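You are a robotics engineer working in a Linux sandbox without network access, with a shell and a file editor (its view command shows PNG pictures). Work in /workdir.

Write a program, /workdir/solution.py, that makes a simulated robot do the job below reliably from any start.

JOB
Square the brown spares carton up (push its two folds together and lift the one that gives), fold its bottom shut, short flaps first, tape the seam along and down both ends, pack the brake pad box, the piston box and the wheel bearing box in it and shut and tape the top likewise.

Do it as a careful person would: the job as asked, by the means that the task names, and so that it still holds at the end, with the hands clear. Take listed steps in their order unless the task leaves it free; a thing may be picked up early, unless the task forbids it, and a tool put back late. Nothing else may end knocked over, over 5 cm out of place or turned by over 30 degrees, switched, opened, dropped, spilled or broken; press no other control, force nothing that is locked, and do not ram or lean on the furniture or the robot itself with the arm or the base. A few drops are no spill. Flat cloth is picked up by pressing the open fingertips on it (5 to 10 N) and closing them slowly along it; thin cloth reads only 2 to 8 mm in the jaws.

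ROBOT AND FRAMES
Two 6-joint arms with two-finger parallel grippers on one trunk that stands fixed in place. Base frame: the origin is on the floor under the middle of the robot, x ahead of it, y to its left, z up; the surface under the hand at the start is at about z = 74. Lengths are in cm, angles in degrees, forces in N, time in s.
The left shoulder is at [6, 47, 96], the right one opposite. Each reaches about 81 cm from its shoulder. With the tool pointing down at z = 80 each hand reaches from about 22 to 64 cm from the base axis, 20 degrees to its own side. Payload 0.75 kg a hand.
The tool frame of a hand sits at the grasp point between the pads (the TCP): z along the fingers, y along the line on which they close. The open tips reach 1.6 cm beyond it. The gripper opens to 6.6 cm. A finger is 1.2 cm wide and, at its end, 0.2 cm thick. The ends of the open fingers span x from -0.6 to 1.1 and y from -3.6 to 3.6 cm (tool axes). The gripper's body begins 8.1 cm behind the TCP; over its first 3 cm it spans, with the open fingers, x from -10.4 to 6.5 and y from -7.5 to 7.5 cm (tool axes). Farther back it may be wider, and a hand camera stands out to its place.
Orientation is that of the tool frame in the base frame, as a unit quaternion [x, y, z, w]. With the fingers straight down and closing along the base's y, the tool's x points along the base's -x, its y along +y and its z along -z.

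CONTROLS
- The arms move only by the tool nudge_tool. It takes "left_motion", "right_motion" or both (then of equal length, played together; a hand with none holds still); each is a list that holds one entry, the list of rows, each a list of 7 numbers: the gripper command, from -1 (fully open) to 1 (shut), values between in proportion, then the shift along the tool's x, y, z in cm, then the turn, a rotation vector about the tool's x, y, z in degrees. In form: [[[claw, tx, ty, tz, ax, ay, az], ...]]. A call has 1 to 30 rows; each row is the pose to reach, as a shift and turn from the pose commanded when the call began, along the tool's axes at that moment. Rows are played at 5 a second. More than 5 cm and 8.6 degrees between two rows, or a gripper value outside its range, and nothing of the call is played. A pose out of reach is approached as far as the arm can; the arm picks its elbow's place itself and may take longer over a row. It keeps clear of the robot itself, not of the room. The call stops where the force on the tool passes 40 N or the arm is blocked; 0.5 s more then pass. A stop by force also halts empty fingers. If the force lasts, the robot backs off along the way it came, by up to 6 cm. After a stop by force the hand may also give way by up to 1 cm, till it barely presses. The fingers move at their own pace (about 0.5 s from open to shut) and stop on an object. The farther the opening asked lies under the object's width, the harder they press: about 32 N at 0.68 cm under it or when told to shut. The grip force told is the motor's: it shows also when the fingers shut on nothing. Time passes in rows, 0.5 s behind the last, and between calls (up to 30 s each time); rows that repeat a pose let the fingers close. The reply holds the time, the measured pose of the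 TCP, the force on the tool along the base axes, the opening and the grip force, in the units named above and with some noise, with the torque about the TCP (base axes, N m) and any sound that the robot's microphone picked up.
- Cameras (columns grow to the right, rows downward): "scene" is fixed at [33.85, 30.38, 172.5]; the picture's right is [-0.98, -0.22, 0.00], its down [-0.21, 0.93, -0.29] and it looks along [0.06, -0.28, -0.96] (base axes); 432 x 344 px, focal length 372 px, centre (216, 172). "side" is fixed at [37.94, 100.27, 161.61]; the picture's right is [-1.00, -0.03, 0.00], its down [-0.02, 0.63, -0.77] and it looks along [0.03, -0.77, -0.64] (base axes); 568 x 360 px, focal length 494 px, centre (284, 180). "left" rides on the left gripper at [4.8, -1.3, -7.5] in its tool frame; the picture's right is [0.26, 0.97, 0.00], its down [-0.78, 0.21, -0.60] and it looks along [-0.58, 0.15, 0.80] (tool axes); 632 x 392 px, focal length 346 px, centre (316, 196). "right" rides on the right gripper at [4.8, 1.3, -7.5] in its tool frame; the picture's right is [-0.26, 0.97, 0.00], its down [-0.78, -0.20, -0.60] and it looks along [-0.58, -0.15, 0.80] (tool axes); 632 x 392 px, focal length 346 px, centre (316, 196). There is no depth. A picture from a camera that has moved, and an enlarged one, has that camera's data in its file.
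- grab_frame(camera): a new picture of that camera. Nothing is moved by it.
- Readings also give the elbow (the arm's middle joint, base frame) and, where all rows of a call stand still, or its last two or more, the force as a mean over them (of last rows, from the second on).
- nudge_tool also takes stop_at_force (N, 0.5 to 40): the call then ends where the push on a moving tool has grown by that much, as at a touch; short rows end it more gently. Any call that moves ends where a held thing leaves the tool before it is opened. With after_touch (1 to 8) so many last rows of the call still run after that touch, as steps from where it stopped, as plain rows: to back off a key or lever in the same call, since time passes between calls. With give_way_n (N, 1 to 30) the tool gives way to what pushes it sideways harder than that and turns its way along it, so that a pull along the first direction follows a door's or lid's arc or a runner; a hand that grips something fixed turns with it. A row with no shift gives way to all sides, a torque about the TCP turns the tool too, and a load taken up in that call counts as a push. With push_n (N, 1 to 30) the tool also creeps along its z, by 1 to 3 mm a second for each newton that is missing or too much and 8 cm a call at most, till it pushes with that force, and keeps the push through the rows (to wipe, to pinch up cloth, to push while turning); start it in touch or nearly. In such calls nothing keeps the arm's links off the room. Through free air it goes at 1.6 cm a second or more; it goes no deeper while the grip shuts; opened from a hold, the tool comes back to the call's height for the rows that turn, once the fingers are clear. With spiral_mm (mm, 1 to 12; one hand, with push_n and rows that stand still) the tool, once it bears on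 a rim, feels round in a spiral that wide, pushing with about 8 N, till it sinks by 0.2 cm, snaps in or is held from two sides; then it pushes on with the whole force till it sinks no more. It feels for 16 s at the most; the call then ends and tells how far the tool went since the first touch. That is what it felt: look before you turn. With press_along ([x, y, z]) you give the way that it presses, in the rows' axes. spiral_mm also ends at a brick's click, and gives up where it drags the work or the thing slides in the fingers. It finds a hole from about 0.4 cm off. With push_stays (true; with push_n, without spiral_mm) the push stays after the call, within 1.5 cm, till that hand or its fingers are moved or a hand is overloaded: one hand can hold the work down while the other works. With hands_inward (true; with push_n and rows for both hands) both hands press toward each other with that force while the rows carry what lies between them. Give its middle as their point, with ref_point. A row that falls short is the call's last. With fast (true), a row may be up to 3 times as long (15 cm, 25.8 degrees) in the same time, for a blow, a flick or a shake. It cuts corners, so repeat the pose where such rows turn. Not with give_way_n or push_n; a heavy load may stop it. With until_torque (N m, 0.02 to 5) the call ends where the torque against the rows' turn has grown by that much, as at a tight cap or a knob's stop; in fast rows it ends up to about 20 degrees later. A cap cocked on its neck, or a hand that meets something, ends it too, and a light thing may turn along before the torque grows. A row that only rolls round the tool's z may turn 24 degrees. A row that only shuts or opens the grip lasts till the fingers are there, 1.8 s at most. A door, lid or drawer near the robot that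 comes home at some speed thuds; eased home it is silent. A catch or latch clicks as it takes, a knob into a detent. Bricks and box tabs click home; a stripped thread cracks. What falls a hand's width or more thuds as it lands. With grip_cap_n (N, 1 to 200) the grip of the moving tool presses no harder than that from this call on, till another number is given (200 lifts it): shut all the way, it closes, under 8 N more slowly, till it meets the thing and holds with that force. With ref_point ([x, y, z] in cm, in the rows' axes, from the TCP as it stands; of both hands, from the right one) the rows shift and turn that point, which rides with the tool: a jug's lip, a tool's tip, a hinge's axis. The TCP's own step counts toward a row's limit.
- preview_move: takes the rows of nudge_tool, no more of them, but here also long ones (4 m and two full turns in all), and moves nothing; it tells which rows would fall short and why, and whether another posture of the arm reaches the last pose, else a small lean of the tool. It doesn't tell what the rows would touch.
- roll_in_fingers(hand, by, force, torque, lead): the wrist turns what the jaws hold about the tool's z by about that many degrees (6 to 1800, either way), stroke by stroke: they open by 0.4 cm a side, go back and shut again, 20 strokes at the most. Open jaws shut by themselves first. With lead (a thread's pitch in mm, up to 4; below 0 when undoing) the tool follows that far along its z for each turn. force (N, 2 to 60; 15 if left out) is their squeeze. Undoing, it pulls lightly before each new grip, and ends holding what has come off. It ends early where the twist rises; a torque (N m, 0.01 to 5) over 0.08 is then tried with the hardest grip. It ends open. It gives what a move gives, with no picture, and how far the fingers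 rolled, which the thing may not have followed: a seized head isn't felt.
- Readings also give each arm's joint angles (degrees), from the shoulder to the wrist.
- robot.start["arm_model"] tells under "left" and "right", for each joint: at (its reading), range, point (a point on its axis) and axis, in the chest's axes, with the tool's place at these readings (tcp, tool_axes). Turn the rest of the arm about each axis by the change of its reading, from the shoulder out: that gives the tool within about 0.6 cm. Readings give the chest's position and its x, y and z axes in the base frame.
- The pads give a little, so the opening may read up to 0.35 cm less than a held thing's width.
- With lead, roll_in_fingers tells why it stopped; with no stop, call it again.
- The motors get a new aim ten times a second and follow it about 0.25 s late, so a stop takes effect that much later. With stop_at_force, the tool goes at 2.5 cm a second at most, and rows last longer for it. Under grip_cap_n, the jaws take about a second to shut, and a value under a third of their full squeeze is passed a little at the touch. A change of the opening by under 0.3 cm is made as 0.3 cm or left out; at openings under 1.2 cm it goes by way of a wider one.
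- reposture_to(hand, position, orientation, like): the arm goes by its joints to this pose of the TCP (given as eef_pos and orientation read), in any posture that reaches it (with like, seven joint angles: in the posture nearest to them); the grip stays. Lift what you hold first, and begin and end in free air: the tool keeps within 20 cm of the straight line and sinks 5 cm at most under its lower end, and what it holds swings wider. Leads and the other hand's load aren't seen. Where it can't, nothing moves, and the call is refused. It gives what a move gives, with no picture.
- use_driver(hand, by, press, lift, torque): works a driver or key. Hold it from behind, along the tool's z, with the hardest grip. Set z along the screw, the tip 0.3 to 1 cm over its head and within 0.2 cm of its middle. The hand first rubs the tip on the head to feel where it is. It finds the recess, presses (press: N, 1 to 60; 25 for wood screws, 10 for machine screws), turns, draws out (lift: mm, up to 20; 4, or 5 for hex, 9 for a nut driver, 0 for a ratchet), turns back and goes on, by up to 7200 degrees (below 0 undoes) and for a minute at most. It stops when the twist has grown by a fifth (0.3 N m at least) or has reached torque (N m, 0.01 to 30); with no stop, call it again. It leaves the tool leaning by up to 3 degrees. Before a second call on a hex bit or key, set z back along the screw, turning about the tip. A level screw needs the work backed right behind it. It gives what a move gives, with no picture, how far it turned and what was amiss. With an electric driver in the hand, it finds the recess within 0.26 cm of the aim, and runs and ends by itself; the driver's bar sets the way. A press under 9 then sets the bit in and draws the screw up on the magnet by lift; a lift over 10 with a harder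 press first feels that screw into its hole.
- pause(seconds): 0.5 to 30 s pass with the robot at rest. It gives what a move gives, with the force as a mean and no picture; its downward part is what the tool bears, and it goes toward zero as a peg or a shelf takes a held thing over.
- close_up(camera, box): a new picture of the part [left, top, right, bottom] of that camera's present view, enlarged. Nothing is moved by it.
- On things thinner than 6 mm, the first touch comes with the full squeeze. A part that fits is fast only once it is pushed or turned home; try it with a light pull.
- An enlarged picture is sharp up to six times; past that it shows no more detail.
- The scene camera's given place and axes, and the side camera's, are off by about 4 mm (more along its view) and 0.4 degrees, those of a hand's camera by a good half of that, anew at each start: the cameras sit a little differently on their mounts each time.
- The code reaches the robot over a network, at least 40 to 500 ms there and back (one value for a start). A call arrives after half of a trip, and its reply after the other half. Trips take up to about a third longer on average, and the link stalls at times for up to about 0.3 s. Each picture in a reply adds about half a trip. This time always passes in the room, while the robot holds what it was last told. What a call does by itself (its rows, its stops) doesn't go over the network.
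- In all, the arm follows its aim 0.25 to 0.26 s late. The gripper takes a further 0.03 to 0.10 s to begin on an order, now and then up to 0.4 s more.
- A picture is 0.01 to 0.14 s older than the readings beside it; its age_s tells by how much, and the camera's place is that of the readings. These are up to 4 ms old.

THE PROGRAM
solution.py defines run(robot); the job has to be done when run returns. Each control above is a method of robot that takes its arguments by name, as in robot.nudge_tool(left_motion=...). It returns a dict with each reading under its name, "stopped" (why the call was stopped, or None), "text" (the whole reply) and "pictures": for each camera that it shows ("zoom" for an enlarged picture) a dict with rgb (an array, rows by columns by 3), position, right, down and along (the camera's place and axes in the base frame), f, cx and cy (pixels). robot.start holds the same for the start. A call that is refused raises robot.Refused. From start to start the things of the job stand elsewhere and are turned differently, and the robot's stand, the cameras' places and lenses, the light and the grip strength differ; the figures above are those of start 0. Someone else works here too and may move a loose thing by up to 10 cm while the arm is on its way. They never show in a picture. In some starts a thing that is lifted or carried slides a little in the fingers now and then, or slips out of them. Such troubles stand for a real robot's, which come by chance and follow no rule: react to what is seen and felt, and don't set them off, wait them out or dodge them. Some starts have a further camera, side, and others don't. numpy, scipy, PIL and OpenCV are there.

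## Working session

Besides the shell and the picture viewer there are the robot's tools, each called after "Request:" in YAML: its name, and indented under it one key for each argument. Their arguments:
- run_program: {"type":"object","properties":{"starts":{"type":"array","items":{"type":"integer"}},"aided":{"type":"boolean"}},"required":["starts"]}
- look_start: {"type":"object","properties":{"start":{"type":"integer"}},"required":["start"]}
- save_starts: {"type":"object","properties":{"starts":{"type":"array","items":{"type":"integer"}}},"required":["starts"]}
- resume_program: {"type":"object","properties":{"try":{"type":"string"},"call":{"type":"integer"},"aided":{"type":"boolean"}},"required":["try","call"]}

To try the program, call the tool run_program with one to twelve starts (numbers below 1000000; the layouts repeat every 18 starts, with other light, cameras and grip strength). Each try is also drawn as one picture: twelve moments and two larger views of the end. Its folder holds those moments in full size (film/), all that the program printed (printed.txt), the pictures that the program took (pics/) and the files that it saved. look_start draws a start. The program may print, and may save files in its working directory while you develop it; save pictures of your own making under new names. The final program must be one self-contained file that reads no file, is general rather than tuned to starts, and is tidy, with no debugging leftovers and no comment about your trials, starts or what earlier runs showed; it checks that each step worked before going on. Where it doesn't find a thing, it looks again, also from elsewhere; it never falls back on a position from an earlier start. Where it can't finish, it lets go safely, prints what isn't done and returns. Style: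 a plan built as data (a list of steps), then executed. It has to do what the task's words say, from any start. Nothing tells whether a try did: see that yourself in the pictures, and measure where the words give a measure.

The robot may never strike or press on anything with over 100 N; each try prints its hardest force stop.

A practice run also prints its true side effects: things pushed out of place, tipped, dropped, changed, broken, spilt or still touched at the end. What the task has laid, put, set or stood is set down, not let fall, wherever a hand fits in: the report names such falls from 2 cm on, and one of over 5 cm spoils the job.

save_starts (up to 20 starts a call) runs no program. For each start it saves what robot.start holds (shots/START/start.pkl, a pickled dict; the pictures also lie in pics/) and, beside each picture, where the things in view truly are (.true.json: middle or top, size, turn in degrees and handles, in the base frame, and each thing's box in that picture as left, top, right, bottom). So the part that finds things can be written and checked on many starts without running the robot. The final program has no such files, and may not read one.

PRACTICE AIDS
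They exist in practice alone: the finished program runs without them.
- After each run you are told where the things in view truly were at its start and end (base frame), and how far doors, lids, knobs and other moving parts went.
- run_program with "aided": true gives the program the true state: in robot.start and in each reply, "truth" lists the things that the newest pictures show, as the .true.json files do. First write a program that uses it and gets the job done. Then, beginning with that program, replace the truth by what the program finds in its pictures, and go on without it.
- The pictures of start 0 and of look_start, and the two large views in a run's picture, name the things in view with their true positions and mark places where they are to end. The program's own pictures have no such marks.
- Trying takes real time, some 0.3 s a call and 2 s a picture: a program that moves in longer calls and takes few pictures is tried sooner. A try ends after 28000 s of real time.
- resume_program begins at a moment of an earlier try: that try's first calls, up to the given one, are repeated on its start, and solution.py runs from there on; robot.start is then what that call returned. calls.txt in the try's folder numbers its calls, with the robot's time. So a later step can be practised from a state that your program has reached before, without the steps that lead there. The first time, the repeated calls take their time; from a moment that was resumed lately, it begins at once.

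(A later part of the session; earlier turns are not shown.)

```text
truly, at the start (base frame, cm): brown spares carton middle [40.0, -13.2, 74.2], turned -70.0 degrees; brake pad box middle [30.5, 5.8, 75.5], turned 48.0 degrees; brown spares carton inside top [35.8, -14.8, 81.8], turned -70.0 degrees; piston box middle [57.3, -0.1, 76.6], turned 83.0 degrees; wheel bearing box middle [43.9, 7.1, 75.4], turned -151.0 degrees; brown spares carton back wall middle [45.2, -27.3, 75.1], turned to 178.0 degrees (shut 90.0, open 0.0); brown spares carton right wall middle [46.2, -30.2, 74.4], turned to 2.0 degrees (shut 90.0, open 0.0); brown spares carton back bottom flap middle [36.8, -30.4, 75.1], turned to 0.0 degrees (shut 90.0, open 0.0); brown spares carton right bottom flap middle [38.2, -33.1, 74.4], turned to -0.0 degrees (shut 90.0, open 0.0); brown spares carton back top flap middle [53.5, -24.2, 75.1], turned to 0.0 degrees (shut 90.0, open 0.0); brown spares carton right top flap middle [54.2, -27.2, 74.4], turned to -0.0 degrees (shut 90.0, open 0.0); brown spares carton front bottom flap middle [31.6, -16.3, 74.2], turned to 0.0 degrees (shut 90.0, open 0.0); brown spares carton left wall middle [38.9, -10.4, 74.8], turned to 2.0 degrees (shut 90.0, open 0.0); brown spares carton front top flap middle [48.3, -10.2, 74.2], turned to 0.0 degrees (shut 90.0, open 0.0); brown spares carton left bottom flap middle [30.9, -13.4, 74.8], turned to 0.0 degrees (shut 90.0, open 0.0); brown spares carton left top flap middle [46.9, -7.5, 74.8], turned to 0.0 degrees (shut 90.0, open 0.0)
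truly, at the end (base frame, cm): brown spares carton middle [47.1, -16.9, 79.2], turned -100.0 degrees; brake pad box middle [41.6, -12.0, 76.2], turned 27.0 degrees; brown spares carton inside top [39.5, -15.6, 74.8], turned -100.0 degrees; piston box middle [40.8, -20.9, 77.3], turned -52.0 degrees; wheel bearing box middle [41.6, -12.2, 79.1], turned -152.0 degrees; brown spares carton right top flap middle [38.3, -22.4, 83.9], turned to 90.0 degrees (shut 90.0, open 0.0); brown spares carton back top flap middle [35.7, -15.0, 84.3], turned to 90.0 degrees (shut 90.0, open 0.0); brown spares carton right wall middle [37.7, -26.2, 79.2], turned to 89.7 degrees (shut 90.0, open 0.0); brown spares carton front top flap middle [43.3, -16.3, 84.3], turned to 90.3 degrees (shut 90.0, open 0.0); brown spares carton back wall middle [31.9, -14.4, 79.2], turned to 90.3 degrees (shut 90.0, open 0.0); brown spares carton left top flap middle [40.7, -8.9, 83.9], turned to 90.0 degrees (shut 90.0, open 0.0); brown spares carton back bottom flap middle [35.7, -15.0, 74.2], turned to 90.0 degrees (shut 90.0, open 0.0); brown spares carton front bottom flap middle [43.3, -16.3, 74.2], turned to 90.0 degrees (shut 90.0, open 0.0); brown spares carton left wall middle [41.3, -5.1, 79.2], turned to 89.7 degrees (shut 90.0, open 0.0); brown spares carton left bottom flap middle [40.7, -8.9, 74.5], turned to 89.7 degrees (shut 90.0, open 0.0)
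truly, parts that move: brown spares carton back wall turns from 90 (shut) to 0 (open) degrees: 178 at the start, 45 to 178 on the way, 90.3 at the end; brown spares carton right wall turns from 90 (shut) to 0 (open) degrees: 2 at the start, 2 to 135 on the way, 89.7 at the end; brown spares carton back bottom flap turns from 90 (shut) to 0 (open) degrees: 0 at the start, 0 to 90.4 on the way, 90 at the end; brown spares carton right bottom flap turns from 90 (shut) to 0 (open) degrees: -0 at the start, -0 to 114.8 on the way, 89.7 at the end; brown spares carton back top flap turns from 90 (shut) to 0 (open) degrees: 0 at the start, -1.3 to 90.3 on the way, 90 at the end; brown spares carton right top flap turns from 90 (shut) to 0 (open) degrees: -0 at the start, -0 to 115.3 on the way, 90 at the end; brown spares carton front bottom flap turns from 90 (shut) to 0 (open) degrees: 0 at the start, 0 to 90.3 on the way, 90 at the end; brown spares carton left wall turns from 90 (shut) to 0 (open) degrees: 2 at the start, 2 to 135 on the way, 89.7 at the end
reached step 13 of 13

start 32: the program ran to its end; ended at 1299 s after 592 calls; force stops 0; side effects: none; picture: runs/118_start32/film.png
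truly, at the start (base frame, cm): brown spares carton middle [38.4, -17.4, 74.2], turned -108.0 degrees; brake pad box middle [53.7, 16.2, 75.5], turned -66.0 degrees; brown spares carton inside top [34.2, -16.0, 81.8], turned -108.0 degrees; piston box middle [35.0, 5.3, 76.6], turned 135.0 degrees; wheel bearing box middle [51.8, 4.1, 75.4], turned 164.0 degrees; brown spares carton left wall middle [39.4, -14.5, 74.8], turned to 2.0 degrees (shut 90.0, open 0.0); brown spares carton left top flap middle [47.4, -17.1, 74.8], turned to 0.0 degrees (shut 90.0, open 0.0); brown spares carton front top flap middle [46.9, -20.1, 74.2], turned to 0.0 degrees (shut 90.0, open 0.0); brown spares carton back wall middle [33.9, -31.7, 75.1], turned to 178.0 degrees (shut 90.0, open 0.0); brown spares carton left bottom flap middle [31.3, -11.9, 74.8], turned to 0.0 degrees (shut 90.0, open 0.0); brown spares carton back top flap middle [42.4, -34.3, 75.1], turned to 0.0 degrees (shut 90.0, open 0.0); brown spares carton front bottom flap middle [30.0, -14.7, 74.2], turned to 0.0 degrees (shut 90.0, open 0.0); brown spares carton back bottom flap middle [25.4, -29.0, 75.1], turned to 0.0 degrees (shut 90.0, open 0.0); red tape gun middle [44.4, -53.5, 76.9], turned 0.0 degrees; leaflet middle [76.0, -8.1, 87.3], turned -80.0 degrees
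truly, at the end (base frame, cm): brown spares carton middle [47.8, -17.4, 79.2], turned -100.0 degrees; brake pad box middle [42.1, -12.2, 76.2], turned 27.0 degrees; brown spares carton inside top [40.2, -16.0, 74.8], turned -100.0 degrees; piston box middle [41.2, -21.2, 77.3], turned 127.0 degrees; wheel bearing box middle [42.7, -12.4, 79.1], turned -155.0 degrees; brown spares carton right top flap middle [39.0, -22.7, 83.9], turned to 90.0 degrees (shut 90.0, open 0.0); brown spares carton back top flap middle [36.4, -15.3, 84.3], turned to 90.2 degrees (shut 90.0, open 0.0); brown spares carton right wall middle [38.3, -26.5, 79.2], turned to 89.9 degrees (shut 90.0, open 0.0); brown spares carton front top flap middle [44.0, -16.7, 84.3], turned to 90.3 degrees (shut 90.0, open 0.0); brown spares carton back wall middle [32.7, -14.6, 79.2], turned to 90.1 degrees (shut 90.0, open 0.0); brown spares carton left top flap middle [41.5, -9.2, 83.9], turned to 90.0 degrees (shut 90.0, open 0.0); brown spares carton back bottom flap middle [36.4, -15.3, 74.2], turned to 90.0 degrees (shut 90.0, open 0.0); brown spares carton front bottom flap middle [44.0, -16.7, 74.2], turned to 90.0 degrees (shut 90.0, open 0.0); brown spares carton left wall middle [42.2, -5.5, 79.2], turned to 89.9 degrees (shut 90.0, open 0.0); brown spares carton left bottom flap middle [41.5, -9.2, 74.5], turned to 89.7 degrees (shut 90.0, open 0.0); red tape gun middle [44.7, -54.1, 76.9], turned -1.0 degrees
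truly, parts that move: brown spares carton left wall turns from 90 (shut) to 0 (open) degrees: 2 at the start, 2 to 134.4 on the way, 89.9 at the end; brown spares carton left top flap turns from 90 (shut) to 0 (open) degrees: 0 at the start, 0 to 113.6 on the way, 90 at the end; brown spares carton front top flap turns from 90 (shut) to 0 (open) degrees: 0 at the start, -5.7 to 90.4 on the way, 90.3 at the end; brown spares carton back wall turns from 90 (shut) to 0 (open) degrees: 178 at the start, 45.6 to 178 on the way, 90.1 at the end; brown spares carton left bottom flap turns from 90 (shut) to 0 (open) degrees: 0 at the start, 0 to 114.7 on the way, 89.7 at the end; brown spares carton back top flap turns from 90 (shut) to 0 (open) degrees: 0 at the start, -1.7 to 90.3 on the way, 90.2 at the end; brown spares carton front bottom flap turns from 90 (shut) to 0 (open) degrees: 0 at the start, 0 to 90.3 on the way, 90 at the end; brown spares carton back bottom flap turns from 90 (shut) to 0 (open) degrees: 0 at the start, 0 to 90.3 on the way, 90 at the end
reached step 13 of 13

start 33: the program ran to its end; ended at 286 s after 132 calls; force stops 0; side effects: none; picture: runs/118_start33/film.png
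truly, at the start (base frame, cm): brown spares carton middle [32.6, -14.1, 74.2], turned -94.0 degrees; brake pad box middle [41.7, 5.9, 75.5], turned 36.0 degrees; brown spares carton inside top [28.1, -13.8, 81.8], turned -94.0 degrees; piston box middle [31.5, 15.6, 76.6], turned 107.0 degrees; wheel bearing box middle [55.3, 13.9, 75.4], turned 169.0 degrees; brown spares carton left top flap middle [41.2, -11.7, 74.8], turned to 0.0 degrees (shut 90.0, open 0.0); brown spares carton front top flap middle [41.4, -14.7, 74.2], turned to 0.0 degrees (shut 90.0, open 0.0); brown spares carton left wall middle [32.8, -11.1, 74.8], turned to 2.0 degrees (shut 90.0, open 0.0); brown spares carton back top flap middle [40.4, -29.7, 75.1], turned to 0.0 degrees (shut 90.0, open 0.0); brown spares carton back wall middle [31.5, -29.1, 75.1], turned to 178.0 degrees (shut 90.0, open 0.0); brown spares carton left bottom flap middle [24.3, -10.6, 74.8], turned to 0.0 degrees (shut 90.0, open 0.0); brown spares carton front bottom flap middle [23.7, -13.5, 74.2], turned to 0.0 degrees (shut 90.0, open 0.0); brown spares carton back bottom flap middle [22.7, -28.5, 75.1], turned to 0.0 degrees (shut 90.0, open 0.0); leaflet middle [69.8, -18.4, 87.3], turned -78.0 degrees; red tape gun middle [44.4, -53.5, 76.9], turned 0.0 degrees
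truly, at the end (base frame, cm): brown spares carton middle [32.6, -14.1, 74.2], turned -94.0 degrees; brake pad box middle [54.3, 35.5, 75.5], turned -30.0 degrees; brown spares carton inside top [28.1, -13.8, 81.8], turned -94.0 degrees; piston box middle [58.6, 23.7, 76.6], turned -90.0 degrees; wheel bearing box middle [62.1, 13.2, 75.4], turned 179.0 degrees; brown spares carton back bottom flap middle [22.7, -28.5, 75.1], turned to 0.0 degrees (shut 90.0, open 0.0); brown spares carton left wall middle [32.8, -11.1, 74.8], turned to 2.0 degrees (shut 90.0, open 0.0); brown spares carton back wall middle [31.5, -29.1, 75.1], turned to 178.0 degrees (shut 90.0, open 0.0); brown spares carton left bottom flap middle [24.3, -10.6, 74.8], turned to 0.0 degrees (shut 90.0, open 0.0); brown spares carton front bottom flap middle [23.7, -13.5, 74.2], turned to 0.0 degrees (shut 90.0, open 0.0); brown spares carton left top flap middle [41.2, -11.7, 74.8], turned to 0.0 degrees (shut 90.0, open 0.0); brown spares carton back top flap middle [40.4, -29.7, 75.1], turned to 0.0 degrees (shut 90.0, open 0.0); brown spares carton front top flap middle [41.4, -14.7, 74.2], turned to 0.0 degrees (shut 90.0, open 0.0); red tape gun middle [44.4, -53.5, 76.9], turned 0.0 degrees
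truly, parts that move: brown spares carton left top flap turns from 90 (shut) to 0 (open) degrees: 0 at the start, 0 to 0 on the way, 0 at the end; brown spares carton front top flap turns from 90 (shut) to 0 (open) degrees: 0 at the start, 0 to 0 on the way, 0 at the end; brown spares carton left wall turns from 90 (shut) to 0 (open) degrees: 2 at the start, 2 to 2 on the way, 2 at the end; brown spares carton back top flap turns from 90 (shut) to 0 (open) degrees: 0 at the start, 0 to 0 on the way, 0 at the end; brown spares carton back wall turns from 90 (shut) to 0 (open) degrees: 178 at the start, 178 to 178 on the way, 178 at the end; brown spares carton left bottom flap turns from 90 (shut) to 0 (open) degrees: 0 at the start, 0 to 0 on the way, 0 at the end; brown spares carton front bottom flap turns from 90 (shut) to 0 (open) degrees: 0 at the start, 0 to 0 on the way, 0 at the end; brown spares carton back bottom flap turns from 90 (shut) to 0 (open) degrees: 0 at the start, 0 to 0 on the way, 0 at the end
reached step 2 of 13

start 34: the program ran to its end; ended at 1312 s after 608 calls; force stops 1, the hardest at 56 N; side effects: none; picture: runs/118_start34/film.png
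truly, at the start (base frame, cm): brown spares carton middle [40.5, -11.3, 74.2], turned -71.0 degrees; brake pad box middle [48.1, 10.2, 75.5], turned -47.0 degrees; brown spares carton inside top [36.3, -12.7, 81.8], turned -71.0 degrees; piston box middle [50.6, 28.9, 76.6], turned -120.0 degrees; wheel bearing box middle [31.8, 26.4, 75.4], turned 34.0 degrees; brown spares carton left bottom flap middle [31.5, -11.1, 74.8], turned to 0.0 degrees (shut 90.0, open 0.0); brown spares carton front bottom flap middle [32.1, -14.1, 74.2], turned to 0.0 degrees (shut 90.0, open 0.0); brown spares carton left wall middle [39.6, -8.4, 74.8], turned to 2.0 degrees (shut 90.0, open 0.0); brown spares carton left top flap middle [47.6, -5.7, 74.8], turned to 0.0 degrees (shut 90.0, open 0.0); brown spares carton back bottom flap middle [36.9, -28.3, 75.1], turned to 0.0 degrees (shut 90.0, open 0.0); brown spares carton front top flap middle [49.0, -8.4, 74.2], turned to 0.0 degrees (shut 90.0, open 0.0); brown spares carton back wall middle [45.3, -25.5, 75.1], turned to 178.0 degrees (shut 90.0, open 0.0); brown spares carton right bottom flap middle [38.2, -31.1, 74.4], turned to -0.0 degrees (shut 90.0, open 0.0); brown spares carton right wall middle [46.3, -28.4, 74.4], turned to 2.0 degrees (shut 90.0, open 0.0); brown spares carton back top flap middle [53.7, -22.6, 75.1], turned to 0.0 degrees (shut 90.0, open 0.0); brown spares carton right top flap middle [54.3, -25.6, 74.4], turned to -0.0 degrees (shut 90.0, open 0.0)
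truly, at the end (base frame, cm): brown spares carton middle [46.3, -17.1, 79.2], turned -100.0 degrees; brake pad box middle [40.8, -12.4, 76.2], turned 27.0 degrees; brown spares carton inside top [38.8, -15.7, 74.8], turned -100.0 degrees; piston box middle [40.1, -20.7, 77.3], turned 126.0 degrees; wheel bearing box middle [41.6, -12.4, 79.1], turned 25.0 degrees; brown spares carton right top flap middle [37.6, -22.5, 83.9], turned to 89.7 degrees (shut 90.0, open 0.0); brown spares carton back top flap middle [35.0, -15.1, 84.4], turned to 89.2 degrees (shut 90.0, open 0.0); brown spares carton right wall middle [36.9, -26.2, 79.2], turned to 89.8 degrees (shut 90.0, open 0.0); brown spares carton front top flap middle [42.6, -16.4, 84.3], turned to 90.0 degrees (shut 90.0, open 0.0); brown spares carton back wall middle [31.2, -14.4, 79.2], turned to 90.2 degrees (shut 90.0, open 0.0); brown spares carton left top flap middle [40.0, -9.0, 83.9], turned to 89.7 degrees (shut 90.0, open 0.0); brown spares carton back bottom flap middle [35.0, -15.1, 74.2], turned to 90.0 degrees (shut 90.0, open 0.0); brown spares carton front bottom flap middle [42.6, -16.4, 74.2], turned to 90.0 degrees (shut 90.0, open 0.0); red tape gun middle [44.2, -48.8, 76.9], turned 0.0 degrees; brown spares carton left wall middle [40.6, -5.2, 79.2], turned to 89.8 degrees (shut 90.0, open 0.0); brown spares carton left bottom flap middle [40.0, -9.0, 74.5], turned to 89.7 degrees (shut 90.0, open 0.0)
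truly, parts that move: brown spares carton left bottom flap turns from 90 (shut) to 0 (open) degrees: 0 at the start, 0 to 114.8 on the way, 89.7 at the end; brown spares carton front bottom flap turns from 90 (shut) to 0 (open) degrees: 0 at the start, 0 to 90.3 on the way, 90 at the end; brown spares carton left wall turns from 90 (shut) to 0 (open) degrees: 2 at the start, 2 to 134.6 on the way, 89.8 at the end; brown spares carton left top flap turns from 90 (shut) to 0 (open) degrees: 0 at the start, 0 to 111.3 on the way, 89.7 at the end; brown spares carton back bottom flap turns from 90 (shut) to 0 (open) degrees: 0 at the start, 0 to 90.4 on the way, 90 at the end; brown spares carton front top flap turns from 90 (shut) to 0 (open) degrees: 0 at the start, -2.5 to 90.4 on the way, 90 at the end; brown spares carton back wall turns from 90 (shut) to 0 (open) degrees: 178 at the start, 45.4 to 178 on the way, 90.2 at the end; brown spares carton right bottom flap turns from 90 (shut) to 0 (open) degrees: -0 at the start, -0 to 114.4 on the way, 89.7 at the end
reached step 13 of 13
```

```bash
cd /workdir; ls; wc -l src/*.py; ls runs | tail -20
```

```text
__pycache__
cal
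dev
old
pics
runs
shots
solution.py
src
start0
tmp
  129 src/a_geom.py
  260 src/b_arm.py
  142 src/c_room.py
  120 src/d_cal.py
   75 src/e_fit.py
   99 src/f_look.py
  114 src/g_things.py
  166 src/h_find.py
   85 src/i_poses.py
  539 src/j_job.py
   28 src/y_plan.py
   11 src/z_run.py
 1768 total
115_start14
115_start15
115_start16
115_start17
115_start6
115_start9
116_start15
117_start11
118_start18
118_start19
118_start20
118_start21
118_start22
118_start23
118_start24
118_start26
118_start27
118_start32
118_start33
118_start34
```

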